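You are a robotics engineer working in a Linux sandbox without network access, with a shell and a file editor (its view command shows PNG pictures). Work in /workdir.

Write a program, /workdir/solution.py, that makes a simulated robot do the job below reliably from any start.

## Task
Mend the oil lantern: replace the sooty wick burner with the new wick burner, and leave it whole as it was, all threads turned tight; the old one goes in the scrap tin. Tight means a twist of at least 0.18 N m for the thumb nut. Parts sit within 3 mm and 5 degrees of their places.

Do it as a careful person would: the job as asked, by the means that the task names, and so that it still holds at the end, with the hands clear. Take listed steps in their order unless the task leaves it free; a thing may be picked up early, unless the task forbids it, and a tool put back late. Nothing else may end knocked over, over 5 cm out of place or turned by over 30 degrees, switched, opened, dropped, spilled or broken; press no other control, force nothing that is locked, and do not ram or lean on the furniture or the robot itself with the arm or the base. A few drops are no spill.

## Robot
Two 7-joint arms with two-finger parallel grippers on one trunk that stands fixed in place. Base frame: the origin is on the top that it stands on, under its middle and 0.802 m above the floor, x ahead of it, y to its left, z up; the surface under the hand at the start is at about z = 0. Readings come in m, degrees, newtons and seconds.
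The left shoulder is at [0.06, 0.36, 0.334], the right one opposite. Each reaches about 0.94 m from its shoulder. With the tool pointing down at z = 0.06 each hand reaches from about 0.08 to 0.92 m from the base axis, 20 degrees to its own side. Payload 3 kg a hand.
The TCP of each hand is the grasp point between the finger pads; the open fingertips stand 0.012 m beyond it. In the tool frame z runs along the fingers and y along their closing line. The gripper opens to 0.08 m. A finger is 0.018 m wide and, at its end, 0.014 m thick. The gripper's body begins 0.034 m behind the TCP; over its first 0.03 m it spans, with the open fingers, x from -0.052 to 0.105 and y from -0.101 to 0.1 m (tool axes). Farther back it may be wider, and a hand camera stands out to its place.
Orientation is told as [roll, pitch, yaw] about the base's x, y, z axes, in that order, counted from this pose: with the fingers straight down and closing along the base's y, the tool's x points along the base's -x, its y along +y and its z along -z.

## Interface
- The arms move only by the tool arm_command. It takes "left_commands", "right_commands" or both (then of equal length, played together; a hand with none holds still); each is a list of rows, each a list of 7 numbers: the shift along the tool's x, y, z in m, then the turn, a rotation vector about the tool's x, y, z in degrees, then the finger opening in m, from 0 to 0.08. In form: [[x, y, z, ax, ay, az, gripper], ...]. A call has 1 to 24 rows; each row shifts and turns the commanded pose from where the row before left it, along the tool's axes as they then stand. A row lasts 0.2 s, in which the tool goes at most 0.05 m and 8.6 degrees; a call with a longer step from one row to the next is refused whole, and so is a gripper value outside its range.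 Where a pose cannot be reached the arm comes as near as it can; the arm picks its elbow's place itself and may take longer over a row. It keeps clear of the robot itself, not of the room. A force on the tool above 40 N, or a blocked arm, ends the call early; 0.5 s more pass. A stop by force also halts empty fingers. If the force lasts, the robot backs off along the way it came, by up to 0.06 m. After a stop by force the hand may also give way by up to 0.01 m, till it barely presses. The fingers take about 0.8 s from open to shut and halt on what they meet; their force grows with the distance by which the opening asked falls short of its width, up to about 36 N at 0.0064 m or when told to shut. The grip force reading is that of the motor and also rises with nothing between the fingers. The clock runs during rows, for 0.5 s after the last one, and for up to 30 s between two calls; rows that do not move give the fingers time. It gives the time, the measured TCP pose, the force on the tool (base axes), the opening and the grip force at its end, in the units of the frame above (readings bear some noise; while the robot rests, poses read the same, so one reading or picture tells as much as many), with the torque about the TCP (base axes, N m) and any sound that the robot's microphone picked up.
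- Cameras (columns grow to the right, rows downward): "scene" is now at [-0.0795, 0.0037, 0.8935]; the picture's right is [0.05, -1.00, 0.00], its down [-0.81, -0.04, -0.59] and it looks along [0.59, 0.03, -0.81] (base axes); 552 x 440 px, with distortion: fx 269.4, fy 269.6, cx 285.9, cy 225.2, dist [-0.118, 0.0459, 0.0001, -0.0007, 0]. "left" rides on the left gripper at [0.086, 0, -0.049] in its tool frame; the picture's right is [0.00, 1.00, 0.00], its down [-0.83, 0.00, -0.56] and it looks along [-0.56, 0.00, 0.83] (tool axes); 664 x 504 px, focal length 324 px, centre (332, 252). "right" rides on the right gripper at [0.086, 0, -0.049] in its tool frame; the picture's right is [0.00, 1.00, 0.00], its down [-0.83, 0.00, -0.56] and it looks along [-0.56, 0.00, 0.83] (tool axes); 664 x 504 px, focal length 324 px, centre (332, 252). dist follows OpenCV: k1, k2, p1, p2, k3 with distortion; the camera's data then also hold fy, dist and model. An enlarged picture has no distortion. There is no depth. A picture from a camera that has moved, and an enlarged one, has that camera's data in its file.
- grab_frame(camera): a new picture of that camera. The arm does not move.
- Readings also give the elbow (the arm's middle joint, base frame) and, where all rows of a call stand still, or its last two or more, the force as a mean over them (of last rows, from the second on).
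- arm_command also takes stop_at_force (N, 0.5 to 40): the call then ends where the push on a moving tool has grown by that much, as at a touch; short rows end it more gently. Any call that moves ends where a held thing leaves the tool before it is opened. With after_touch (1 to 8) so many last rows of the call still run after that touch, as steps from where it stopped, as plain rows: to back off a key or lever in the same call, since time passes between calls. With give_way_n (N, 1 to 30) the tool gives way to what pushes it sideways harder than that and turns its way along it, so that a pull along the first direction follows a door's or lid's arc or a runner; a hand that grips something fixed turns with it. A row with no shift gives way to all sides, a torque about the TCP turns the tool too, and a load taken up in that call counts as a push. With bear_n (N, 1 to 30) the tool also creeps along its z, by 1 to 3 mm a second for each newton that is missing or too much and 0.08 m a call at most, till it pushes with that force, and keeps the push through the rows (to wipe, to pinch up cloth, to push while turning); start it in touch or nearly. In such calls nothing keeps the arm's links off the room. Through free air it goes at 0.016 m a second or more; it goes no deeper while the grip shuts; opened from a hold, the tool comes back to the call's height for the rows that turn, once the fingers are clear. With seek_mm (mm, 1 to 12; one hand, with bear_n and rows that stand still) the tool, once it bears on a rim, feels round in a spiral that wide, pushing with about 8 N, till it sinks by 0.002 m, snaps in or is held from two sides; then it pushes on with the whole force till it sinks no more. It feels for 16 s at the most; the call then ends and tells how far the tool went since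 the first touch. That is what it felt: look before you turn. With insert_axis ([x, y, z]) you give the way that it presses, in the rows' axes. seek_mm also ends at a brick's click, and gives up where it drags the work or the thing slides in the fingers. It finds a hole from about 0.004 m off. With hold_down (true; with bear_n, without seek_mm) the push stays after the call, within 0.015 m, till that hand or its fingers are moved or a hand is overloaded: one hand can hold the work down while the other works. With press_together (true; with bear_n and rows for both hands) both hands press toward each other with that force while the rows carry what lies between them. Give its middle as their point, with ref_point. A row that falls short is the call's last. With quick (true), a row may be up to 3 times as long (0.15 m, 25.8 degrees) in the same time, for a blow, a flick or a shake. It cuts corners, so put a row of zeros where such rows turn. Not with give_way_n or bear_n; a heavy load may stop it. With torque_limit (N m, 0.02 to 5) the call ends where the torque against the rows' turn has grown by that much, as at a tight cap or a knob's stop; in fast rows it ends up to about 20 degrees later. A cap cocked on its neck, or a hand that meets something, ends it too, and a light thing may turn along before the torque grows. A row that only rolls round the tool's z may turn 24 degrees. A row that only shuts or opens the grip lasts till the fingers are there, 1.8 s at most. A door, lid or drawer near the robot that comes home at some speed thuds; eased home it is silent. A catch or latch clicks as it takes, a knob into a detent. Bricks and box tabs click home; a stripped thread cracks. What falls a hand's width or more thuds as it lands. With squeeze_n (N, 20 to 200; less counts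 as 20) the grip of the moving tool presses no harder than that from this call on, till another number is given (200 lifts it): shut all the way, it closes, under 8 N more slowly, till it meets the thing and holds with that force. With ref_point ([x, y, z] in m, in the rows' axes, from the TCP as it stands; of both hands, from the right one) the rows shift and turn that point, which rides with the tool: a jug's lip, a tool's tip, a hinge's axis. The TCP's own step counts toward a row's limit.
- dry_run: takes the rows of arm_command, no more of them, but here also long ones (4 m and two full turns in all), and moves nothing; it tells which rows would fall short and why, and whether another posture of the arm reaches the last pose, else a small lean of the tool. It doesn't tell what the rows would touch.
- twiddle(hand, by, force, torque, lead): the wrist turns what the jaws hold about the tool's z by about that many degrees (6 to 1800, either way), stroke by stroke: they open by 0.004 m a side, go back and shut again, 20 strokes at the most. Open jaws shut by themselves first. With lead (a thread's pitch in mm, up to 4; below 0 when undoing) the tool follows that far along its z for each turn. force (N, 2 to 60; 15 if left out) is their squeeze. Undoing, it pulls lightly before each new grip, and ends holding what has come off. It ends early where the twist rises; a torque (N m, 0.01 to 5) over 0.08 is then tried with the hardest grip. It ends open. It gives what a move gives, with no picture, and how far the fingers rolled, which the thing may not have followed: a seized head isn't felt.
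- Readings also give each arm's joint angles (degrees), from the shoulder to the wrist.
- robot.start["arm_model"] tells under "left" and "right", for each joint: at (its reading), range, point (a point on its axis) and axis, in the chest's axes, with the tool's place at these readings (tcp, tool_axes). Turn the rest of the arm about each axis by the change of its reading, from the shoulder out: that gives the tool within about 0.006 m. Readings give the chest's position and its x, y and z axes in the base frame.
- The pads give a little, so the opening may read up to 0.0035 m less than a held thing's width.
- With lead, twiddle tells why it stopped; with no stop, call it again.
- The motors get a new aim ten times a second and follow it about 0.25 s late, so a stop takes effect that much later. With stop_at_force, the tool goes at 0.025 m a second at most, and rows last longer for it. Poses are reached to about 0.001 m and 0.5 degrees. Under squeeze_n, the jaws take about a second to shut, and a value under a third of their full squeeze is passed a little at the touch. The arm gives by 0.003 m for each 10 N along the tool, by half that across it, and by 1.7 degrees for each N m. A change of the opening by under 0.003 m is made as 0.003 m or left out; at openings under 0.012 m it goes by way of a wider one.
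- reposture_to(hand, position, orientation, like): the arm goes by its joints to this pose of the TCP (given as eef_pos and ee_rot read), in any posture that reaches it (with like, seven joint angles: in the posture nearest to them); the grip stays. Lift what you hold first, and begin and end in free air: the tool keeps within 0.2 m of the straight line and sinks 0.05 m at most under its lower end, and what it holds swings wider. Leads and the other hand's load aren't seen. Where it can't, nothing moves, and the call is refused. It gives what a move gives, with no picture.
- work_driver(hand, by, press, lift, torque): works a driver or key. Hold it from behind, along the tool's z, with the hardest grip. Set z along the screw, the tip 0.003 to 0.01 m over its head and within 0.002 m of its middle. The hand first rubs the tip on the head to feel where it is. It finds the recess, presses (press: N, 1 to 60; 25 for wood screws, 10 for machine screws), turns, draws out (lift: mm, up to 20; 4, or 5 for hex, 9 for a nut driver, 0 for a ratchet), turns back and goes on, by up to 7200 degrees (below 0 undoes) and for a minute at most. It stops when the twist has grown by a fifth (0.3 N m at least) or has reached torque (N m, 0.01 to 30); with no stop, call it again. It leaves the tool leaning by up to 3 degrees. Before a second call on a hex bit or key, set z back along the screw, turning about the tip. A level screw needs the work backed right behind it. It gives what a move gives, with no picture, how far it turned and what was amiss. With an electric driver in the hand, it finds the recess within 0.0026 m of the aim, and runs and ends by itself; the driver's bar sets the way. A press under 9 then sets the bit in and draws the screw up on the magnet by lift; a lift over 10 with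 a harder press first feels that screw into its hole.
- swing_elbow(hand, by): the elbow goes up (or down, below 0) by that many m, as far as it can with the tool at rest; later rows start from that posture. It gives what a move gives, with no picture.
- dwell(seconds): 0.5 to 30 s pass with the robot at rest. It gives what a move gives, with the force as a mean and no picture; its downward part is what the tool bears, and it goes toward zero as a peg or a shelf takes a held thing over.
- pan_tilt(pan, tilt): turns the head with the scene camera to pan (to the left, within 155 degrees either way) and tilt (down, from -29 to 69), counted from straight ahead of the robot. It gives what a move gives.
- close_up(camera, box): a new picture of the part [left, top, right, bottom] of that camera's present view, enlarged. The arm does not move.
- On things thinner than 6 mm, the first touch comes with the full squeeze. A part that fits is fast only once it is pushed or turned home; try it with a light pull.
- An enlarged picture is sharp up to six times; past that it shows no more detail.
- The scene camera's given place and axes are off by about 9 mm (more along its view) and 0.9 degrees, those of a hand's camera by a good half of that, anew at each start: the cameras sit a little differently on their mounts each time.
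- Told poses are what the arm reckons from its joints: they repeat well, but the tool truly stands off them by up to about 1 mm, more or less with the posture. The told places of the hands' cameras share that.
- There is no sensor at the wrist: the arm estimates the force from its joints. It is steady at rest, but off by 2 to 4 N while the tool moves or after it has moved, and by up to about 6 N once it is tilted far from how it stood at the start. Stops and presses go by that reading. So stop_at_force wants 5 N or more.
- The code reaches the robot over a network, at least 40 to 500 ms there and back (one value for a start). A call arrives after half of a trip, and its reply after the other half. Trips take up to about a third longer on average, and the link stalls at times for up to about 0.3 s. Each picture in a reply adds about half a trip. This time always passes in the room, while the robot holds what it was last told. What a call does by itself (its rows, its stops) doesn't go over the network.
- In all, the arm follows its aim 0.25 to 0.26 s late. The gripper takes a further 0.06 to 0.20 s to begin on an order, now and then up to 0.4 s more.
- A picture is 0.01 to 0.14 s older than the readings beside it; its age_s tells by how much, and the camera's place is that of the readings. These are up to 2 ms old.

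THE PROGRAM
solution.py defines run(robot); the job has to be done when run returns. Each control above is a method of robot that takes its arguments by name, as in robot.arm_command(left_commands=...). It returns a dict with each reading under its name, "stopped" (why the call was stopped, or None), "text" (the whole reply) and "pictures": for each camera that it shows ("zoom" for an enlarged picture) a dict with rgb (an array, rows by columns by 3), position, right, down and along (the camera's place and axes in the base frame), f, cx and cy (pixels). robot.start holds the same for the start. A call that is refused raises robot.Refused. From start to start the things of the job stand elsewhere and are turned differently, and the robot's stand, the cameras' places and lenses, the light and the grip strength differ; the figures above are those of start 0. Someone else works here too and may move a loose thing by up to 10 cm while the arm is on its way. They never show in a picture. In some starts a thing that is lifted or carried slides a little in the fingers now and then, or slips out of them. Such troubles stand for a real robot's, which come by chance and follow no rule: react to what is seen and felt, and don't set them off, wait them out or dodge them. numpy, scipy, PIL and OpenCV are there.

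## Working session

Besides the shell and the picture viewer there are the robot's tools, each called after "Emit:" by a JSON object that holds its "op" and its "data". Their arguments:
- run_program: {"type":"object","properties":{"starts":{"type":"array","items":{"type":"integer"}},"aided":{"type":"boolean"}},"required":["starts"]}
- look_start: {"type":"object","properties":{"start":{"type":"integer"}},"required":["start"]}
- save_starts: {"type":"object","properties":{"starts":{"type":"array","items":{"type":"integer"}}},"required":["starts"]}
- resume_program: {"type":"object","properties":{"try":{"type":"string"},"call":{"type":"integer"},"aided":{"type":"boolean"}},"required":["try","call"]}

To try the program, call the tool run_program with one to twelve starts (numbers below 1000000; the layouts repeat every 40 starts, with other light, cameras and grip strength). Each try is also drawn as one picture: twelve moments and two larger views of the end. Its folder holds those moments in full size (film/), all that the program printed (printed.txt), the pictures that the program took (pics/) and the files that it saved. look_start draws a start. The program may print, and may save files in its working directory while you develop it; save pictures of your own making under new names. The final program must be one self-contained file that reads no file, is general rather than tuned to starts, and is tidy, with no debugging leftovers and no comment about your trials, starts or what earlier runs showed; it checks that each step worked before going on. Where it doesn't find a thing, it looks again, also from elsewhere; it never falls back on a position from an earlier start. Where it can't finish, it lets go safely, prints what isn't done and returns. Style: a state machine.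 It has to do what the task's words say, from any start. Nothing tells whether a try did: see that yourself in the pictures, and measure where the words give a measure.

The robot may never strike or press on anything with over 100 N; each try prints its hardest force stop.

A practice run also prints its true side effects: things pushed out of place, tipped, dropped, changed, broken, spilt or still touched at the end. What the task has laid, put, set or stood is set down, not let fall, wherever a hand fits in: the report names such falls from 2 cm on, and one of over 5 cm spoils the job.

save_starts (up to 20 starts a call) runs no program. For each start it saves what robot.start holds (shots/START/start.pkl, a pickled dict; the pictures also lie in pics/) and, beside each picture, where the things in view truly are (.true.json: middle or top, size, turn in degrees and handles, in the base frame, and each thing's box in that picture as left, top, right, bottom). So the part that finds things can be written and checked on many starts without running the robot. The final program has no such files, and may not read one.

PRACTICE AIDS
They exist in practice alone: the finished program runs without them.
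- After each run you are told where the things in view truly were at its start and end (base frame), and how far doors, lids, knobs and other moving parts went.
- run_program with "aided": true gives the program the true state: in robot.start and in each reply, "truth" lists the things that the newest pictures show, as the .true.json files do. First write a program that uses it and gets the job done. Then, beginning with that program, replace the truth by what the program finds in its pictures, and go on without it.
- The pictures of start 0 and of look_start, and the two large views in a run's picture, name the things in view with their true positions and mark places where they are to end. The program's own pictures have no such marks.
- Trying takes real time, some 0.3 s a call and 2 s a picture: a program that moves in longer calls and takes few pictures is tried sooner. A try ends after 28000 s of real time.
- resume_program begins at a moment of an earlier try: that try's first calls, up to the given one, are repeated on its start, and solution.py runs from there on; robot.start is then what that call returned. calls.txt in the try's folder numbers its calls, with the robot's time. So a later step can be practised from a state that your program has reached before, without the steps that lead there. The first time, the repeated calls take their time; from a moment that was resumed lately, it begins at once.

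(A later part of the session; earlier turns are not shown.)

```bash
cd /workdir/dev; wc -l core.py; sed -n 1,420p core.py
```

```text
1476 core.py
"""Mend the oil lantern: take it apart, swap its wick burner, and put it together again.

The right arm does the work and its hand camera guides it: things are found by fitting the outlines
of their known shapes to the pictures. Lengths are in metres and angles in degrees. A pose is a 4 x 4
matrix; that of a thing lies at the middle of its foot, that of the hand is upright while the fingers
point down, with x the way the camera looks and y along the closing line.
"""
from collections import Counter, namedtuple
from enum import Enum, auto
from functools import lru_cache
from itertools import product
from typing import NamedTuple

import cv2
import numpy as np
from numpy.linalg import inv, norm
from scipy.ndimage import gaussian_filter1d
from scipy.spatial.transform import Rotation


class Setback(Exception):
    """A step did not work, so the task in hand has to be taken up afresh."""


# ---------------------------------------------------------------------------------------- geometry

def rigid(shift=(0, 0, 0), turn=(0, 0, 0)):
    pose = np.eye(4)
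    pose[:3, :3] = Rotation.from_rotvec(turn, degrees=True).as_matrix()
    pose[:3, 3] = shift
    return pose


def stance(position, yaw=0.0, pitch=0.0, roll=0.0):
    pose = rigid(position)
    pose[:3, :3] = Rotation.from_euler("xyz", (roll, pitch, yaw), degrees=True).as_matrix()
    return pose


def angles(pose):
    """Yaw, pitch and roll, with the yaw counted along the wrist's range of travel."""
    roll, pitch, yaw = Rotation.from_matrix(pose[:3, :3]).as_euler("xyz", degrees=True)
    return np.array([(yaw + 125) % 360 - 125, pitch, roll])


def coordinates(pose):
    return np.r_[pose[:3, 3], angles(pose)]


def yaw_of(pose):
    return angles(pose)[0]


def tilt_of(pose):
    return np.degrees(np.arccos(np.clip(pose[2, 2], -1, 1)))


def heading_of(vector):
    return np.degrees(np.arctan2(vector[1], vector[0]))


def raised(pose, height):
    return rigid((0, 0, height)) @ pose


def carry(pose, points):
    return np.asarray(points) @ pose[:3, :3].T + pose[:3, 3]


def unit(angle):
    return np.stack([np.cos(np.radians(angle)), np.sin(np.radians(angle))], -1)


def ticks(reach, step):
    return np.arange(-round(reach / step), round(reach / step) + 1) * step


def lattice(xs, ys, zs=(0.0,)):
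    return np.stack(np.meshgrid(xs, ys, zs), -1).reshape(-1, 3)


# ------------------------------------------------------------------------------------------ shapes
# A shape is a list of convex parts. A part's cue names what sets it off from its surroundings
# ("-" for the lack of it, None for a part that only hides others); a flat mark is not solid.
# Of an arc, only the stretch of outline counts that faces up (1) or down (-1) the shape's axis.

Part = namedtuple("Part", "points cue solid arc", defaults=(True, 0))


def lathe(cue, *profile, x=0.0, arc=0):
    ring = unit(np.arange(0, 360, 7.5))
    points = [np.c_[ring * radius + (x, 0), np.full(len(ring), z)] for radius, z in profile]
    return Part(np.vstack(points), cue, len(profile) > 1, arc)


def block(cue, half_x, half_y, low, high, rounding=0.0):
    corners = lattice((rounding - half_x, half_x - rounding), (rounding - half_y, half_y - rounding), (low, high))
    if rounding:
        corners = np.vstack([corners + (*rounding * way, 0) for way in unit(np.arange(0, 360, 30))])
    return Part(corners, cue)


def placed(shape, pose, seen=True):
    parts = [part._replace(points=carry(pose, part.points)) for part in shape]
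    return parts if seen else [Part(part.points, None) for part in parts]


def points_of(shape, pose):
    return carry(pose, np.vstack([part.points for part in shape]))


def lowest(shape, pose):
    return points_of(shape, pose)[:, 2].min()


LEVEL = 0.01  # top of the work board
DECK, RING_TOP, POST_TOP, PLATE_TOP, STUD_TOP = 0.04, 0.0483, 0.1412, 0.1452, 0.156
POST_X, BASE_RADIUS, KNOB_RADIUS = 0.052, 0.0677, 0.0195
THREAD_LENGTH, THREAD_PITCH = 0.006, 0.001
TIN_FLOOR, TIN_RIM = 0.004, 0.03
TIN_HALF, BOARD_HALF = np.array([0.065, 0.05]), np.array([0.185, 0.45])

BOARD = [block("grey", *BOARD_HALF, -0.001, 0.0)]
TIN = [block("red", *TIN_HALF, 0.0, TIN_RIM, rounding=0.01)]
FRAME = [lathe("green", (BASE_RADIUS, 0.028), (0.058, DECK)), lathe("-light", (0.0283, RING_TOP))]
FRAME += [lathe("green", (0.00495, DECK), (0.00495, POST_TOP), x=x) for x in (-POST_X, POST_X)]
SOCKET = [lathe("light", (0.0151, 0.0503)), lathe("-light", (0.0112, 0.0503))]


def stud(foot, x):
    return lathe("-green", (0.00295, foot), (0.00295, STUD_TOP - 0.001), (0.002, STUD_TOP), x=x)


def burner(body, wick):
    return [lathe(body, (0.0104, 0.0), (0.0104, 0.01)),
            lathe(body, (0.0159, 0.0101), (0.0159, 0.0257), (0.005, 0.0336)),
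            lathe(wick, (0.0042, 0.0336), (0.0042, 0.0455))]


class Kind(NamedTuple):
    shape: list
    radius: float
    height: float
    grip: float  # height of the TCP over the foot
    width: float  # opening of the fingers while they hold it
    gap: float  # opening of the fingers to take it
    lead_in: float  # how far it drops from the brink of its seat
    sure: float  # least quality of a fit that counts as seeing it
    squeeze: float = 200


NUT = Kind([lathe("gold", (0.0055, 0.0), (0.0055, 0.004)), lathe("gold", (0.0125, 0.004), (0.0125, 0.0152)),
            lathe("light", (0.0125, 0.0152), arc=-1), lathe("-light", (0.00325, 0.0152)), lathe("-light", (0.00325, 0.0))],
           radius=0.013, height=0.015, grip=0.017, width=0.0245, gap=0.036, lead_in=0.004, sure=0.4)
HOOD = Kind([block("green", 0.06585, 0.02885, 0.0, 0.004),
             lathe(None, (0.016, 0.0041), (KNOB_RADIUS, 0.028), (KNOB_RADIUS, 0.033), (0.008, 0.038))],
            radius=0.072, height=0.039, grip=0.0275, width=0.037, gap=0.052, lead_in=0.015, sure=0.45)
CHIMNEY = Kind([lathe("glass", (0.0275, 0.0), arc=-1), lathe("-glass", (0.0245, 0.0), arc=1),
                lathe("-glass", (0.0275, 0.1), arc=-1), lathe("glass", (0.0275, 0.1), arc=1),
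                lathe(None, (0.0275, 0.0), (0.0275, 0.1))._replace(solid=False)],
               radius=0.028, height=0.1, grip=0.091, width=0.055, gap=0.08, lead_in=0.009, sure=0.22, squeeze=20)
NEW_BURNER = Kind(burner("gold", "-gold"),
                  radius=0.016, height=0.046, grip=0.0235, width=0.0305, gap=0.048, lead_in=0.01, sure=0.35)
OLD_BURNER = NEW_BURNER._replace(shape=burner("soot", "soot"), sure=0.25)


def resting(kind, place, tilt, heading):
    """The pose of a thing that rests on this place, with its top leaning toward the heading."""
    pose = stance((0, 0, 0), heading, tilt) @ rigid((0, 0, -kind.height / 2), (0, 0, 90))
    return rigid(place) @ raised(pose, -lowest(kind.shape, pose))


def right_way_up(pose, before):
    """The two ends of the chimney look alike; its top is the one that points as before, or the way it fell."""
    end_for_end = pose @ rigid((0, 0, CHIMNEY.height), (180, 0, 0))
    way = before[:3, 2] + np.r_[((pose + end_for_end) / 2 - before)[:2, 3], 0] / CHIMNEY.height * (tilt_of(before) < 45)
    upright = abs(pose[2, 2]) > 0.5
    return pose if (pose[2, 2] if upright else pose[:3, 2] @ way) > 0 else end_for_end


# ------------------------------------------------------------------------------------------ vision

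LENS = (-0.086, 0, 0.049)  # in the hand's frame
CUES = {
    "gold": lambda r, g, b, v: np.clip(np.minimum(1.5 * g - 0.5 * r - b, r - b) / v / 0.3, 0, 1),
    "green": lambda r, g, b, v: np.clip((g - np.maximum(r, b)) / v / 0.12, 0, 1),
    "red": lambda r, g, b, v: np.clip((r - 2 * g + b) / v / 0.4, 0, 1),
    "grey": lambda r, g, b, v: np.clip(1.4 - (v - 0.08 - np.minimum(np.minimum(r, g), b)) / v / 0.25, 0, 1),
    "glass": lambda r, g, b, v: np.clip((2 * g - r - b) / v / 0.07, -0.3, 3),
    "soot": lambda r, g, b, v: np.clip((0.75 - v) / 0.3, 0, 1) * np.clip(1.5 - abs(2 * g - r - b) / v / 0.15, 0, 1),
    "light": lambda r, g, b, v: np.log(v) / 0.5,
}


def sample(image, pixels):
    pixels = pixels.astype(np.float32)
    return cv2.remap(image, pixels[..., 0], pixels[..., 1], cv2.INTER_LINEAR, borderMode=cv2.BORDER_REPLICATE)


def grey_of(picture):
    """The colour that the camera gives to the grey board."""
    colours = picture["rgb"][:2 * len(picture["rgb"]) // 3].reshape(-1, 3).astype(float)
    top = colours.max(1)
    plain = (top - colours.min(1) < 0.2 * top) & (top > np.median(top)) & (top < 252)
    return np.median(colours[plain] if plain.any() else colours, 0)


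class Hull:
    """The outline of a convex part in a picture."""

    def __init__(self, pixels):
        self.order = cv2.convexHull(pixels.astype(np.float32), returnPoints=False).ravel()
        self.corners = pixels[self.order]
        sides = np.roll(self.corners, -1, 0) - self.corners
        self.lengths = norm(sides, axis=1) + 1e-9
        self.normals = sides[:, ::-1] * (1, -1) / self.lengths[:, None]

    def covers(self, pixels):
        return (pixels @ self.normals.T - (self.corners * self.normals).sum(1)).max(1) < 2

    def spread(self, points):
        """Points of the part, evenly spread along this outline, with their normals in the picture."""
        ends = np.cumsum(self.lengths)
        count = int(np.clip(ends[-1] / 4, 12, 150))
        along = (np.arange(count) + 0.5) * ends[-1] / count
        side = np.searchsorted(ends, along)
        share = ((ends[side] - along) / self.lengths[side])[:, None]
        corners = points[self.order]
        return share * corners[side] + (1 - share) * np.roll(corners, -1, 0)[side], self.normals[side]


class View:
    """A picture with its camera. Screens are the outlines of things close in front of the lens."""

    def __init__(self, picture, hand, mount, grey):
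        self.hand = hand
        self.told = rigid(carry(hand, LENS))
        axes = np.column_stack([picture[name] for name in ("right", "down", "along")])
        self.told[:3, :3] = Rotation.from_matrix(axes).as_matrix()
        self.camera = self.told @ mount
        self.focal = picture["f"]
        self.centre = np.array([picture["cx"], picture["cy"]]) - 0.5
        self.rgb = (picture["rgb"] / grey).astype(np.float32)
        self.size = np.array(self.rgb.shape[1::-1])
        self.screens = []
        self.cues = {}

    def local(self, points):
        return (points - self.camera[:3, 3]) @ self.camera[:3, :3]

    def pixels(self, points):
        local = self.local(points)
        return self.centre + self.focal * local[..., :2] / np.maximum(local[..., 2:], 0.01)

    def screen(self, points):
        self.screens.append(Hull(self.pixels(points)))

    def paint_out(self, points):
        """Paints a convex thing over with the board's grey."""
        corners = Hull(self.pixels(points)).corners.astype(np.int32)
        cv2.fillConvexPoly(self.rgb, corners, (1, 1, 1))
        cv2.polylines(self.rgb, [corners], True, (1, 1, 1), 10)
        self.cues = {}

    def shows(self, pixels):
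        shown = ((pixels > 3) & (pixels < self.size - 4)).all(1)
        for hull in self.screens:
            shown &= ~hull.covers(pixels)
        return shown

    def cue(self, name, blur=0.7):
        if (name, blur) not in self.cues:
            if name.startswith("-"):
                image = -self.cue(name[1:], blur)
            elif blur > 0.7:
                image = cv2.GaussianBlur(self.cue(name), (0, 0), blur)
            else:
                r, g, b = cv2.split(cv2.GaussianBlur(self.rgb, (0, 0), blur))
                image = CUES[name](r, g, b, np.maximum(np.maximum(r, g), b) + 0.08)
            self.cues[name, blur] = image
        return self.cues[name, blur]

    def outline(self, shape, pose):
        """Yields the cue, points and picture normals of each stretch of outline that should show."""
        hulls = [Hull(self.pixels(carry(pose, part.points))) for part in shape]
        eye_height = (inv(pose) @ self.camera)[2, 3]
        for part, hull in zip(shape, hulls):
            if part.cue is None:
                continue
            points, normals = hull.spread(part.points)
            pixels = self.pixels(carry(pose, points))
            shown = self.shows(pixels)
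            if part.arc:
                way = self.pixels(carry(pose, points + (0, 0, 0.001 * part.arc))) - pixels
                shown &= (way * normals).sum(1) > 0.35 * norm(way, axis=1)
            for other, other_hull in zip(shape, hulls):
                if other.solid and other is not part:
                    heights, z = other.points[:, 2], points[:, 2]
                    in_front = np.where(eye_height > z, heights.max() - z, z - heights.min()) > 1e-4
                    shown &= ~(other_hull.covers(pixels) & (in_front | (other.cue == part.cue)))
            if shown.any():
                yield part.cue, points[shown], normals[shown]

    def edges(self, cue, pixels, normals, span):
        """How far along each normal the best edge with that cue lies, and whether there is one."""
        steps = ticks(span + 3, 0.5)
        lines = pixels[:, None] + steps[:, None] * normals[:, None]
        level = sample(self.cue(cue), lines)
        if cue.endswith("glass"):
            slope = -gaussian_filter1d(level, 3, axis=1, order=1)
        else:
            slope = norm(gaussian_filter1d(sample(self.rgb, lines), 1.4, axis=1, order=1), axis=2)
        before, here, after, offsets = slope[:, 4:-6], slope[:, 5:-5], slope[:, 6:-4], steps[5:-5]
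        fall = level[:, :-10] - level[:, 10:]
        is_edge = (here >= before) & (here > after) & (fall > 0.25)
        score = is_edge * np.minimum(fall, 0.8) * np.sqrt(abs(here)) / (1 + (offsets / span) ** 2)
        best = np.arange(len(pixels)), score.argmax(1)
        bend = np.minimum(before[best] - 2 * here[best] + after[best], -1e-9)
        return offsets[best[1]] + 0.25 * np.clip((before[best] - after[best]) / bend, -1, 1), score[best] > 0

    def contrast(self, shape, pose, shifts, blur):
        """How well the shape stands out from the picture at each of these shifts of its pose, 0 to 1."""
        total, count = np.zeros(len(shifts)), 10
        for cue, points, normals in self.outline(shape, pose):
            pixels = self.pixels(carry(pose, points[::2]) + shifts[:, None])
            image, step = self.cue(cue, blur), 1.5 * blur * normals[::2]
            total += np.clip(2 * (sample(image, pixels - step) - sample(image, pixels + step)), 0, 1).sum(1)
            count += len(step)
        return total / count


# Slack is how far a fit may shift and turn a pose along and about its own axes.
STANDING = (0.02, 0.02, 0, 0, 0, 0)
TURNING = (0.02, 0.02, 0, 0, 0, 10)
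RISING = (0.02, 0.02, 0.02, 0, 0, 0)
FREE = (0.02, 0.02, 0.02, 15, 15, 15)
FIXED = (0, 0, 0, 0, 0, 0)

Sighting = namedtuple("Sighting", "pose quality")


def fit(views, shape, pose, slack, spans=(8, 5, 3, 2), mount_slack=FIXED):
    """Fits the shape's outline to the edges in the views; the quality is the share of it that meets one.

    With mount_slack, the place of the camera on the hand is fitted too and the views are put right.
    """
    scale = np.r_[slack, mount_slack] * np.tile(np.repeat((1, np.pi / 180), 3), 2)
    gone = np.zeros(12)
    for span in spans:
        slopes, misses, count = [np.zeros((0, 12))], [np.zeros(0)], 10
        for view in views:
            for cue, points, normals in view.outline(shape, pose):
                world = carry(pose, points)
                offsets, seen = view.edges(cue, view.pixels(world), normals, span)
                local = view.local(world)
                depth = local[:, 2:]
                pull = view.focal / depth * np.c_[normals, -(normals * local[:, :2] / depth).sum(1)]
                own = pull @ view.camera[:3, :3].T @ pose[:3, :3]
                slopes.append(np.c_[own, np.cross(points, own), -pull, -np.cross(local, pull)][seen] * scale)
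                misses.append(offsets[seen])
                count += len(points)
        slopes, misses = np.vstack(slopes), np.concatenate(misses)
        step = np.zeros(12)
        for width in (span, span / 2, span / 4, span / 4):
            weighted = slopes.T / (1 + ((misses - slopes @ step) / width) ** 2) ** 2 / span
            step = np.linalg.solve(weighted @ slopes + np.eye(12), weighted @ misses - gone)
        gone += step
        change = step * scale
        pose = pose @ rigid(change[:3], np.degrees(change[3:6]))
        for view in views:
            view.camera = view.camera @ rigid(change[6:9], np.degrees(change[9:]))
    return Sighting(pose, np.sum(abs(misses - slopes @ step) < 1.2) / count)


def locate(views, shape, guesses, shifts, slack, blur=3, tries=4, avoid=(), credible=lambda pose: True):
    """Tries every guess at every shift, except at the places to avoid, and fits from the likeliest."""
    ranked = []
    for guess in guesses:
        scores = sum(view.contrast(shape, guess, shifts, blur) for view in views)
        for place in avoid:
            scores[norm(points_of(shape, guess).mean(0) + shifts - place, axis=1) < 0.022] = 0
        ranked.append((scores.max(), rigid(shifts[scores.argmax()]) @ guess))
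    ranked.sort(key=lambda entry: -entry[0])
    fits = [fit(views, shape, pose, slack, (4 * blur, 2 * blur, 4, 3, 2)) for _, pose in ranked[:tries]]
    return max((Sighting(pose, quality * credible(pose)) for pose, quality in fits), key=lambda seen: seen.quality)


def search(views, shape, places, yaws=None, blur=3):
    """Seeks an upright shape within 0.05 m of any of these places."""
    guesses = [stance(place, yaw) for place in places for yaw in ((0,) if yaws is None else yaws)]
    offsets = ticks(0.05, blur / 700)
    return locate(views, shape, guesses, lattice(offsets, offsets), STANDING if yaws is None else TURNING, blur)


# --------------------------------------------------------------------------------------------- arm

TOOL_AXES = np.array([-1, 1, -1])
FULLY_OPEN = 0.08


class Hand:
    """Moves one hand, and keeps count of the pose that it was last told to take (its aim)."""

    def __init__(self, robot, side):
        self.robot, self.side, self.reply = robot, side, robot.start
        self.aim = self.pose
        self.gap = FULLY_OPEN
        self.rows = []

    def reading(self, name):
        return np.array(self.reply[f"{self.side}_{name}"])

    @property
    def pose(self):
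        return stance(self.reading("eef_pos"), *self.reading("ee_rot")[::-1])

    @property
    def width(self):
        return float(self.reading("width"))
```

```bash
cd /workdir/dev; sed -n 420,900p core.py
```

```text
    def row(self, shift=(0, 0, 0), turn=(0, 0, 0)):
        shift, turn = np.round(shift, 4), np.round(turn, 2)
        self.rows.append([*map(float, shift * TOOL_AXES), *map(float, turn * TOOL_AXES), self.gap])
        self.aim = self.aim @ rigid(shift, turn)

    def row_to(self, pose):
        step = inv(self.aim) @ pose
        self.row(step[:3, 3], Rotation.from_matrix(step[:3, :3]).as_rotvec(degrees=True))

    def send(self, **options):
        """Plays the rows that were lined up; tells whether the call was stopped."""
        rows, self.rows = self.rows, []
        self.reply = self.robot.arm_command(**{f"{self.side}_commands": rows}, **options)
        stopped = self.reply["stopped"]
        if stopped and "row's line" in stopped:
            self.aim[2, 3] = self.pose[2, 3]
        elif stopped:
            self.aim = self.pose
        return bool(stopped)

    def move(self, target, pace=0.04, **options):
        """Goes straight to the target, easing in and out; tells whether it fell short.

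        Half of what the hand misses its aim by is made good in the next move.
        """
        for _ in range(5):
            start = coordinates(self.aim)
            way = coordinates(target) - start
            count = max(norm(way[:3]) / pace, norm(way[3:]) / 7.5)
            part = 1 / max(np.ceil(count / 19), 1)
            shares = np.r_[1, 2, np.full(int(count * part), 3), 2, 1] if count > 0.5 else np.ones(1)
            for share in np.cumsum(shares) / shares.sum():
                point = start + share * part * way
                self.row_to(stance(point[:3], *point[3:]))
            self.row()
            if self.send(**options):
                return True
            miss = coordinates(self.pose) - coordinates(self.aim)
            arrived = norm(miss[:3]) < 0.002 and norm(miss[3:]) < 1.5
            point = coordinates(self.aim) + (0.5 if arrived else 1) * miss
            self.aim = stance(point[:3], *point[3:])
            if arrived and part == 1:
                return False
        return True

    def reposture(self, place, joints):
        self.reply = self.robot.reposture_to(hand=self.side, position=list(place), orientation=[0, 0, 0], like=list(joints))
        self.aim = self.pose

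    def press(self, depth, force):
        """Feels its way straight down; tells whether it met anything."""
        count = int(np.clip(depth / 0.0015, 1, 22))
        for _ in range(count):
            self.row_to(raised(self.aim, -depth / count))
        self.row()
        return self.send(stop_at_force=force)

    def grip(self, gap, **options):
        self.gap = gap
        self.row()
        self.row()
        self.send(**options)
        return self.width

    def roll(self, angle, step=22.5):
        count = int(np.ceil(abs(angle) / step - 1e-6))
        for _ in range(count):
            self.row(turn=(0, 0, angle / count))
        self.row()


@lru_cache
def hand_points(gap):
    """Points on the outside of the hand and the wrist, in the hand's frame."""
    finger = ((0, -0.012), (0.018, -0.012), (0.032, 0.008), (0.048, 0.024))
    fingers = [(x, side * (gap / 2 + y), z) for x in (-0.009, 0.009) for side in (-1, 1) for y, z in finger]
    body = lattice((-0.032, 0, 0.032), ticks(0.104, 0.013), (0.034, 0.08))
    spine = [(x, y, z) for x, z in ((-0.105, 0.056), (-0.09, 0.047), (-0.07, 0.036), (-0.05, 0.034), (0.052, 0.05))
             for y in (-0.022, 0, 0.022)]
    wrist = [(*0.06 * way, z) for way in unit(np.arange(0, 360, 20)) for z in (0.11, 0.15, 0.19, 0.23, 0.27)]
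    return np.vstack([fingers, body, spine, wrist])


def finger_faces(gap):
    """The sides of the two fingers that face the camera, in the hand's frame."""
    face = np.array([(0, -0.012), (0.014, -0.012), (0.07, 0.04), (0.03, 0.04), (0, 0.012)]) + (gap / 2, 0)
    return [np.c_[np.full(len(face), -0.009), face * (side, 1)] for side in (-1, 1)]


# ------------------------------------------------------------------------------------------- bench

REACH = 0.77  # from the shoulder, with the fingers straight down and the elbow well up
PALM, WRIST = 0.034, 0.21  # behind the TCP
STROKE = 90  # of the wrist on a nut
PITCHES = np.arange(-33, 58, 3)  # at which the hand stays clear of the board ...
LOWEST_GRIP = 0.017  # ... with the TCP this far above it
LEANS = (-33, -15, 0, 15, 30, 45)  # pitches that are tried for getting at a thing
CLUTTER_TOP = LEVEL + 0.011
AIRSPACE = BOARD_HALF + (0.14, 0.08)  # over and round the board, free of furniture


def best_pitch(grasp):
    """The pitch of the hand at which a thing held like this is best set down, and what is then amiss.

    Upright is best, on its side comes next, and upside down is the worst that is stable.
    """
    tilts = np.array([tilt_of(stance((0, 0, 0), pitch=pitch) @ grasp) for pitch in PITCHES])
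    amiss = np.min([2 * abs(tilts - stable) + 0.45 * stable for stable in (0, 90, 180)], 0) + 0.05 * abs(PITCHES)
    return PITCHES[amiss.argmin()], amiss.min()


class Thing:
    """A part of the lantern, with its seat there."""

    def __init__(self, name, kind, seat, fitted=True):
        self.name, self.kind, self.seat, self.fitted = name, kind, rigid(seat), fitted
        self.pose = None  # where it was last seen off its seat
        self.spot = None  # where it is to be parked
        self.rise = 0.0  # how far a nut has come up its stud
        self.astray = False  # it may lie anywhere and any way up


class Bench:
    """What is known of the things on the work board, and of the room that they leave the hand."""

    def __init__(self, shoulder):
        self.shoulder = shoulder
        self.board = self.lantern = self.tin = None
        self.clutter = np.zeros((0, 2))  # places on the board that are not bare
        self.blocked = []  # poses that the hand did not get to
        self.nuts = [Thing(f"{which} thumb nut", NUT, (x, 0, PLATE_TOP))
                     for which, x in (("first", -POST_X), ("second", POST_X))]
        self.hood = Thing("hood", HOOD, (0, 0, POST_TOP))
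        self.chimney = Thing("chimney", CHIMNEY, (0, 0, DECK))
        self.old = Thing("sooty burner", OLD_BURNER, (0, 0, DECK))
        self.new = Thing("new burner", NEW_BURNER, (0, 0, DECK), fitted=False)
        self.things = [*self.nuts, self.hood, self.chimney, self.old, self.new]

    def all_over(self, margin=0.0):
        return carry(self.board, lattice(np.arange(-0.15 - margin, 0.2 + margin, 0.1), ticks(0.4 + margin, 0.1)))

    def seat_of(self, thing):
        return self.lantern @ raised(thing.seat, thing.rise)

    def pose_of(self, thing):
        return self.seat_of(thing) if thing.fitted else thing.pose

    def lantern_shape(self):
        shape = FRAME + ([] if self.old.fitted or self.new.fitted else SOCKET)
        for nut in self.nuts:
            if not nut.fitted:
                shape.append(stud(PLATE_TOP if self.hood.fitted else POST_TOP, nut.seat[0, 3]))
        for thing in self.things:
            if thing.fitted:
                shape += placed(thing.kind.shape, raised(thing.seat, thing.rise), thing not in (self.old, self.chimney))
        return shape

    def lantern_top(self):
        return LEVEL + (POST_TOP + HOOD.height if self.hood.fitted else STUD_TOP)

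    def ways_to_lie(self, thing, places, tilts):
        """Poses in which a fallen thing may have come to rest: at these places, or on the lantern."""
        ledges = carry(self.lantern, lattice((-0.04, 0.04), (0,), (DECK + 0.004, PLATE_TOP)))
        return [resting(thing.kind, place, tilt, heading) for place in (*places, *ledges) for tilt in tilts
                for heading in np.arange(0, 360, 15 if thing.kind.height > 0.05 or thing is self.hood else 30)
                if tilt % 180 or not heading or (thing is self.hood and heading < 180)]

    def could_rest(self, thing, pose):
        """Whether a thing at this pose would neither be sunk in what bears it nor float."""
        middle, bottom = points_of(thing.kind.shape, pose).mean(0), lowest(thing.kind.shape, pose)
        floor = LEVEL * (abs(carry(inv(self.board), middle)[:2]) < BOARD_HALF - 0.02).all()
        return bottom > floor - 0.004 and (bottom < LEVEL + TIN_RIM or norm((middle - self.lantern[:3, 3])[:2]) < 0.08)

    def is_seated(self, thing):
        off = inv(self.lantern @ thing.seat) @ thing.pose
        square = abs(off[1, 0]) < 0.1 or thing is not self.hood
        return square and tilt_of(off) < 8 and norm(off[:2, 3]) < 0.003 and off[2, 3] < 0.003 + THREAD_LENGTH * (thing.kind is NUT)

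    def is_in_tin(self, thing):
        middle = carry(inv(self.tin) @ thing.pose, (0, 0, thing.kind.height / 2))
        return (abs(middle[:2]) < TIN_HALF - 0.01).all()

    def stands_free(self, thing):
        """Whether the thing stands upright on the board where the hand can take it from straight above."""
        foot = thing.pose[:3, 3]
        hand = stance(foot + (0, 0, thing.kind.grip), self.pick_yaw(thing))
        room = self.clearance(hand, thing.kind.gap, self.obstacles(thing))
        return tilt_of(thing.pose) < 12 and abs(foot[2] - LEVEL) < 0.003 and room > 0.004

    def obstacles(self, but):
        """Upright cylinders, as x, y, top and radius, round everything but one thing."""
        rim = [(x, y) for x in ticks(TIN_HALF[0], 0.013) for y in (-TIN_HALF[1], TIN_HALF[1])]
        rim += [(x, y) for x in (-TIN_HALF[0], TIN_HALF[0]) for y in ticks(TIN_HALF[1], 0.0125)]
        found = [(self.tin, (x, y, TIN_RIM), 0.007) for x, y in rim]
        found += [(self.lantern, (0, 0, DECK), BASE_RADIUS), (self.lantern, (0, 0, RING_TOP), 0.032)]
        found += [(self.lantern, (x, 0, STUD_TOP), 0.006) for x in (-POST_X, POST_X)]
        for thing in self.things:
            if thing is not but:
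                pose, kind = self.pose_of(thing), thing.kind
                found.append((pose, (0, 0, kind.height), KNOB_RADIUS if thing is self.hood else kind.radius))
                if thing is self.hood:
                    found += [(pose, (x, y, 0.004), 0.017) for x in ticks(0.052, 0.026) for y in (-0.015, 0.015)]
        near = norm(self.clutter - self.pose_of(but)[:2, 3], axis=1) < 0.07
        return np.array([(*carry(pose, top), radius) for pose, top, radius in found]
                        + [(x, y, CLUTTER_TOP, 0.0035) for x, y in self.clutter[near]])

    def forearm_points(self, pose):
        """Points round the end of the forearm, which stands off the hand's axis toward the shoulder."""
        wrist, axis = carry(pose, (0, 0, WRIST)), pose[:3, 2]
        back = np.r_[self.shoulder - wrist[:2], 0]
        back -= (back @ axis) * axis
        return wrist + 0.088 * back / norm(back) + 0.05 * lattice((-1, 1), (-1, 1), (-1, 1))

    def clearance(self, pose, gap, obstacles):
        """The room that the hand has at this pose and opening, within the arm's reach.

        Whatever stands between the board and the robot counts as a steep slope. Beyond the board's
        airspace, and where the hand was stopped before, there is little room.
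        """
        points = np.vstack([carry(pose, hand_points(gap)), self.forearm_points(pose)])
        aside = norm(points[:, None, :2] - obstacles[:, :2], axis=2) - obstacles[:, 3]
        above = points[:, None, 2] - obstacles[:, 2]
        local = carry(inv(self.board), points)
        inside = (AIRSPACE - abs(np.c_[local[:, 0].clip(0), local[:, 1]])).min()
        marks = lattice((-0.1, 0), (-0.05, 0.05), (0, WRIST))
        return min(np.maximum(aside, 10 * above).min(), 0.005 + max(inside, 0.05 * inside),
                   *(0.1 * abs(carry(pose, marks) - carry(other, marks)).max() - 0.003 for other in self.blocked),
                   np.maximum((abs(local[:, :2]) - BOARD_HALF).max(1), 10 * local[:, 2]).min(),
                   (local[:, 0] + BOARD_HALF[0] + 0.03 + 0.4 * local[:, 2]).min(),
                   REACH + 0.01 - norm(carry(pose, (0, 0, WRIST))[:2] - self.shoulder))

    def bearing(self, place):
        return heading_of(place[:2] - self.shoulder)

    def within_wrist(self, place, yaws, sweep=0):
        """Those of these yaws, and of their opposites, that the wrist can take at this place."""
        low, high = max(self.bearing(place) - 105, -115) + sweep, min(self.bearing(place) + 195, 225) - sweep
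        return [yaw for yaw in np.add.outer(yaws, (-360, -180, 0, 180, 360)).ravel() if low <= yaw <= high]

    def best_yaw(self, foot, thing, yaws=None, sweep=0):
        """The yaw that suits the wrist and leaves the upright hand most room."""
        bearing, place, obstacles = self.bearing(foot), np.add(foot, (0, 0, thing.kind.grip)), self.obstacles(thing)
        return max(self.within_wrist(foot, bearing + ticks(80, 10) if yaws is None else yaws, sweep),
                   key=lambda yaw: min(self.clearance(stance(place, yaw), thing.kind.gap, obstacles), 0.025) - 2e-5 * abs(yaw - bearing))

    def pick_yaw(self, thing):
        return self.best_yaw(thing.pose[:3, 3], thing, [yaw_of(thing.pose) + 90] if thing is self.hood else None)

    def seat_yaw(self, thing):
        """The yaw at which the hand gets at a thing on the lantern, past the posts and the knob."""
        turns = (90,) if thing is self.hood else (0,) if thing.kind is NUT else (-35, 35)
        return self.best_yaw(self.seat_of(thing)[:3, 3], thing, yaw_of(self.lantern) + np.array(turns),
                             sweep=STROKE / 2 * (thing.kind is NUT))

    def leaning(self, place, yaw):
        """A pose of the hand, with the fingers leaning outward where it cannot get there upright."""
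        away = place[:2] - self.shoulder
        lean = np.clip((norm(away) - REACH + 0.01) * 250, 0, 30)
        return rigid(place, lean * np.r_[away[1], -away[0], 0] / norm(away)) @ stance((0, 0, 0), yaw)

    def way_to_take(self, thing):
        """The pose of the hand round a thing however it lies, or None if there is no room for one.

        The closing line is level, and square to the thing's axis if that can be. The more of its fall
        can be undone with that grip, the better.
        """
        pose, kind, obstacles = thing.pose, thing.kind, self.obstacles(thing)
        place = carry(pose, (0, 0, kind.grip))
        place[2] = max(place[2], lowest(kind.shape, pose) + LOWEST_GRIP)
        ways = []
        for yaw in self.within_wrist(place, heading_of(pose[:3, 2]) + np.arange(0, 180, 10)):
            askew = abs(unit(yaw + 90) @ pose[:2, 2]) + (thing is self.hood) * abs(unit(yaw + 90) @ pose[:2, 1])
            for pitch, lift in product(LEANS, (0, 0.008)):
                hand = stance(place + (0, 0, lift), yaw, pitch)
                grasp = inv(hand) @ pose
                if (askew > 0.4 and kind is not NUT or points_of(kind.shape, grasp)[:, 2].max() > PALM - 0.002
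                        or thing is self.hood and tilt_of(grasp) > 97):
                    continue
                room = min(self.clearance(hand @ rigid((0, 0, back)), kind.gap, obstacles) for back in (0, 0.025, 0.05))
                amiss = abs(pitch) if thing is self.old else best_pitch(grasp)[1] + 0.1 * abs(pitch)
                amiss += 100 * askew + 0.02 * abs(yaw - self.bearing(place)) + 3e3 * lift
                if room > -0.002:
                    ways.append((amiss + 3e4 * max(0.005 - room, 0), hand))
        return min(ways, key=lambda way: way[0], default=(0, None))[1]

    def way_to_shove(self, thing):
        """The poses between which the shut fingers push a thing out of a corner.

        What lies on its side is pushed along its axis, lest it roll away; the hood is pushed broadside,
        which tips it off its knob.
        """
        pose, obstacles, points = thing.pose, self.obstacles(thing), points_of(thing.kind.shape, thing.pose)
        middle = carry(pose, (0, 0, 0 if thing is self.hood else thing.kind.height / 2))
        middle[2] = max(middle[2], points[:, 2].min() + LOWEST_GRIP, points[:, 2].max() - PALM + 0.004)
        radius = norm((points - middle)[:, :2], axis=1).max()
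        with_thing = np.vstack([obstacles, (*middle[:2], points[:, 2].max(), radius)])
        in_the_way = obstacles[obstacles[:, 2] > points[:, 2].min() + 0.003]
        axis = pose[:3, 1 if thing is self.hood else 2]
        ways = []
        for turn in np.arange(0, 360, 20):
            way = np.r_[unit(heading_of(axis) + turn), 0]
            start, end, goal = middle - (radius + 0.035) * way, middle + 0.01 * way, middle + (radius + 0.03) * way
            space = min((norm(in_the_way[:, :2] - goal[:2], axis=1) - in_the_way[:, 3]).min(),
                        (BOARD_HALF - abs(carry(inv(self.board), goal)[:2])).min(), 0.08)
            for yaw, pitch in product(self.within_wrist(middle, heading_of(way) + np.arange(0, 180, 30)), LEANS):
                poses = stance(start, yaw, pitch), stance(end, yaw, pitch)
                room = min(self.clearance(poses[0], 0.0, with_thing), self.clearance(poses[1], 0.0, obstacles))
                if room > -0.002:
                    ways.append((20 * min(room, 0.005) + space - 0.1 * abs(np.cross(axis, way)[2]) - 1e-4 * abs(pitch), poses))
        if not ways:
            raise Setback(f"there is no room to get at the {thing.name}")
        return max(ways, key=lambda way: way[0])[1]

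    def open_cells(self, thing):
        """Places on the board, and how much room to spare this thing and the hand round it would have there."""
        cells = carry(self.board, lattice(np.arange(0.09 - BOARD_HALF[0], BOARD_HALF[0] - 0.05, 0.01), ticks(0.4, 0.01)))
        xy, own = cells[:, :2], thing.kind
        taken = [(self.lantern[:2, 3], BASE_RADIUS, STUD_TOP), (self.tin[:2, 3], norm(TIN_HALF), TIN_RIM)]
        taken += [(pose[:2, 3], 0.02, 0) for pose in self.blocked]
        for other in self.things:
            place = other.spot if other.fitted else other.pose[:3, 3]
            if other is not thing and place is not None:
                taken.append((place[:2], other.kind.radius, other.kind.height))
        room = np.minimum(REACH - 0.02 - norm(xy - self.shoulder, axis=1),
                          (BOARD_HALF - abs(carry(inv(self.board), cells)[:, :2])).min(1) - own.radius - 0.025)
        for place, radius, height in taken:
            apart = max(radius + own.radius + 0.04, (0.12 + radius) * (height > 0.05), (0.12 + own.radius) * (own.height > 0.05))
            room = np.minimum(room, norm(xy - place, axis=1) - apart)
        if len(self.clutter):
            room = np.minimum(room, norm(xy[:, None] - self.clutter, axis=2).min(1) - own.radius - 0.03)
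        return cells, room

    def free_spot(self, thing):
        cells, room = self.open_cells(thing)
        return cells[np.argmax(np.minimum(room, 0.005) - 0.02 * norm(cells - self.lantern[:3, 3], axis=1))]

    def way_to_stand(self, thing, grasp):
        """The pose of the hand that sets a stray thing down in the open.

        The thing comes upright if this grip allows it, else it is laid with room for a grip that will.
        """
        pitch = best_pitch(grasp)[0]
        top = (stance((0, 0, 0), pitch=pitch) @ grasp)[:3, 2]
        leans = [(0, pitch)] + [(heading_of(-top), PITCHES[0])] * int(top[2] < 0.5)
        cells, room = self.open_cells(thing)
        obstacles, ways = self.obstacles(thing), []
        for index in np.argsort(-room)[:1200:13]:
            place, bearing = cells[index] + (0, 0, thing.kind.grip + 0.002), self.bearing(cells[index])
            for turn in np.arange(-90, 91 if abs(pitch) > 35 else 181, 30):
                spare = min(self.clearance(stance(place, bearing + turn + aside, lean), thing.kind.gap, obstacles) for aside, lean in leans)
                in_range = (turn + leans[-1][0] + 100) % 360 < 290
                merit = in_range + min(spare, 0.02) + 0.3 * min(room[index], 0.03) - 1e-5 * abs(turn)
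                ways.append((merit, stance(place, bearing + turn, pitch)))
        return max(ways, key=lambda way: way[0])[1]


# --------------------------------------------------------------------------------------------- job

class State(Enum):
    SURVEY = auto()
    CALIBRATE = auto()
    TAKE_STOCK = auto()
    NEXT_TASK = auto()
    UNSCREW = auto()
    TAKE_OFF = auto()
    PICK_UP = auto()
    PARK = auto()
    SCRAP = auto()
    FIT = auto()
    SCREW_DOWN = auto()
    TIGHTEN = auto()
    INSPECT = auto()
    FIND_LANTERN = auto()
    HUNT = auto()
    RETRIEVE = auto()
    SHOVE = auto()
    STAND_UP = auto()
    TURN_BACK = auto()
    GIVE_UP = auto()
    WITHDRAW = auto()
    DONE = auto()


Task = namedtuple("Task", "thing goal")

SURVEY_PLACES = [(0.47, -0.33, 0.42), (0.47, -0.15, 0.42), (0.47, 0.03, 0.42)]
EASY_POSTURE = (0, -27, 0, 133, 0, 74, 0)  # at the first of those
IDLE_PLACE = (0.42, 0.47, 0.42)  # of the left hand
PECKS = [(*0.00045 * np.sqrt(k) * unit(137.5 * k), 0) for k in range(14)]
TIGHT = 0.2  # N m
MAX_VISITS = 16  # to one state, for one task
MAX_SETBACKS = 40


class Job:
    """The state machine. Each state is the method of that name, and gives the state to go on with."""

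    def __init__(self, robot):
        self.robot = robot
        self.hand = Hand(robot, "right")
        self.bench = bench = Bench(np.add(robot.start["chest position"], robot.start["arm_model"]["right"]["point"][0])[:2])
        self.mount, self.grey = np.eye(4), np.full(3, 180.0)
        self.overview, self.offsets, self.false_leads = [], [], []
        self.held, self.grasp = None, None
        self.first_yaw, self.lantern_lost = None, False
        self.visits, self.setbacks = Counter(), 0
        self.tasks = [Task(thing, State.PARK) for thing in (*bench.nuts, bench.hood, bench.chimney)]
        self.tasks += [Task(bench.old, State.SCRAP)]
        self.tasks += [Task(thing, State.FIT) for thing in (bench.new, bench.chimney, bench.hood, *bench.nuts)]

    def run(self):
        state = State.SURVEY
        while state is not State.DONE:
            self.visits[state] += state is not State.NEXT_TASK
            if self.visits[state] > MAX_VISITS:
                state = State.DONE if state is State.WITHDRAW else State.GIVE_UP
                continue
            try:
                state = getattr(self, state.name.lower())()
            except (Setback, self.robot.Refused) as trouble:
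                print(f"{state.name}: {trouble}")
                state = self.after_setback(state)

    def after_setback(self, state):
        self.hand.rows, self.hand.aim = [], self.hand.pose
        self.setbacks += 1
        if state is State.WITHDRAW:
            return state
        if self.setbacks > MAX_SETBACKS:
            return State.GIVE_UP
        return State.SURVEY if self.bench.tin is None else State.NEXT_TASK

    def task_done(self):
        self.tasks.pop(0)
        self.visits.clear()
        self.false_leads, self.bench.blocked = [], []
        return State.NEXT_TASK

    # ---- looking

    def look(self):
        """Takes a picture. The camera's told place is rid of its steady offset from the arm's readings."""
        picture = self.robot.grab_frame(camera="right")["pictures"]["right"]
        self.offsets.append(picture["position"] - carry(self.hand.pose, LENS))
        hand = rigid(self.offsets[-1] - np.median(self.offsets, 0)) @ self.hand.pose
        view = View(picture, hand, self.mount, self.grey)
        for face in finger_faces(self.hand.width):
            view.screen(carry(hand, face))
        return view

    def look_at(self, place, yaw):
        """Takes a picture of a place from a little way off, at this yaw."""
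        self.travel(self.bench.leaning(np.r_[place[:2] - 0.06 * unit(yaw), self.travel_height()], yaw))
        return self.look()

    def look_around(self, place, turn=0):
        return [self.look_at(place, self.bench.bearing(place) + turn + side) for side in (-70, 40, 150)]

    def look_over_table(self):
        views = []
        for place in sorted(SURVEY_PLACES, key=lambda place: norm(place - self.hand.aim[:3, 3])):
            self.travel(stance(place))
            views.append(self.look())
        return views

    def see_lantern(self, view):
        """Brings the lantern's pose up to date; tells how far it was off."""
        shape, before = self.bench.lantern_shape(), self.bench.lantern
        seen = fit([view], shape, before, TURNING, spans=(4, 3, 2))
        if seen.quality < 0.6:
            guesses = [before @ stance((0, 0, 0), turn) for turn in ticks(20, 4)]
            other = locate([view], shape, guesses, lattice(ticks(0.02, 0.002), ticks(0.02, 0.002)), TURNING, blur=2)
            seen = max(seen, other, key=lambda sighting: sighting.quality)
        if seen.quality < 0.36:
            self.lantern_lost = True
            raise Setback("the lantern is not where it was")
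        self.bench.lantern = seen.pose
        return norm((seen.pose - before)[:2, 3])

    def see_held(self, view):
```

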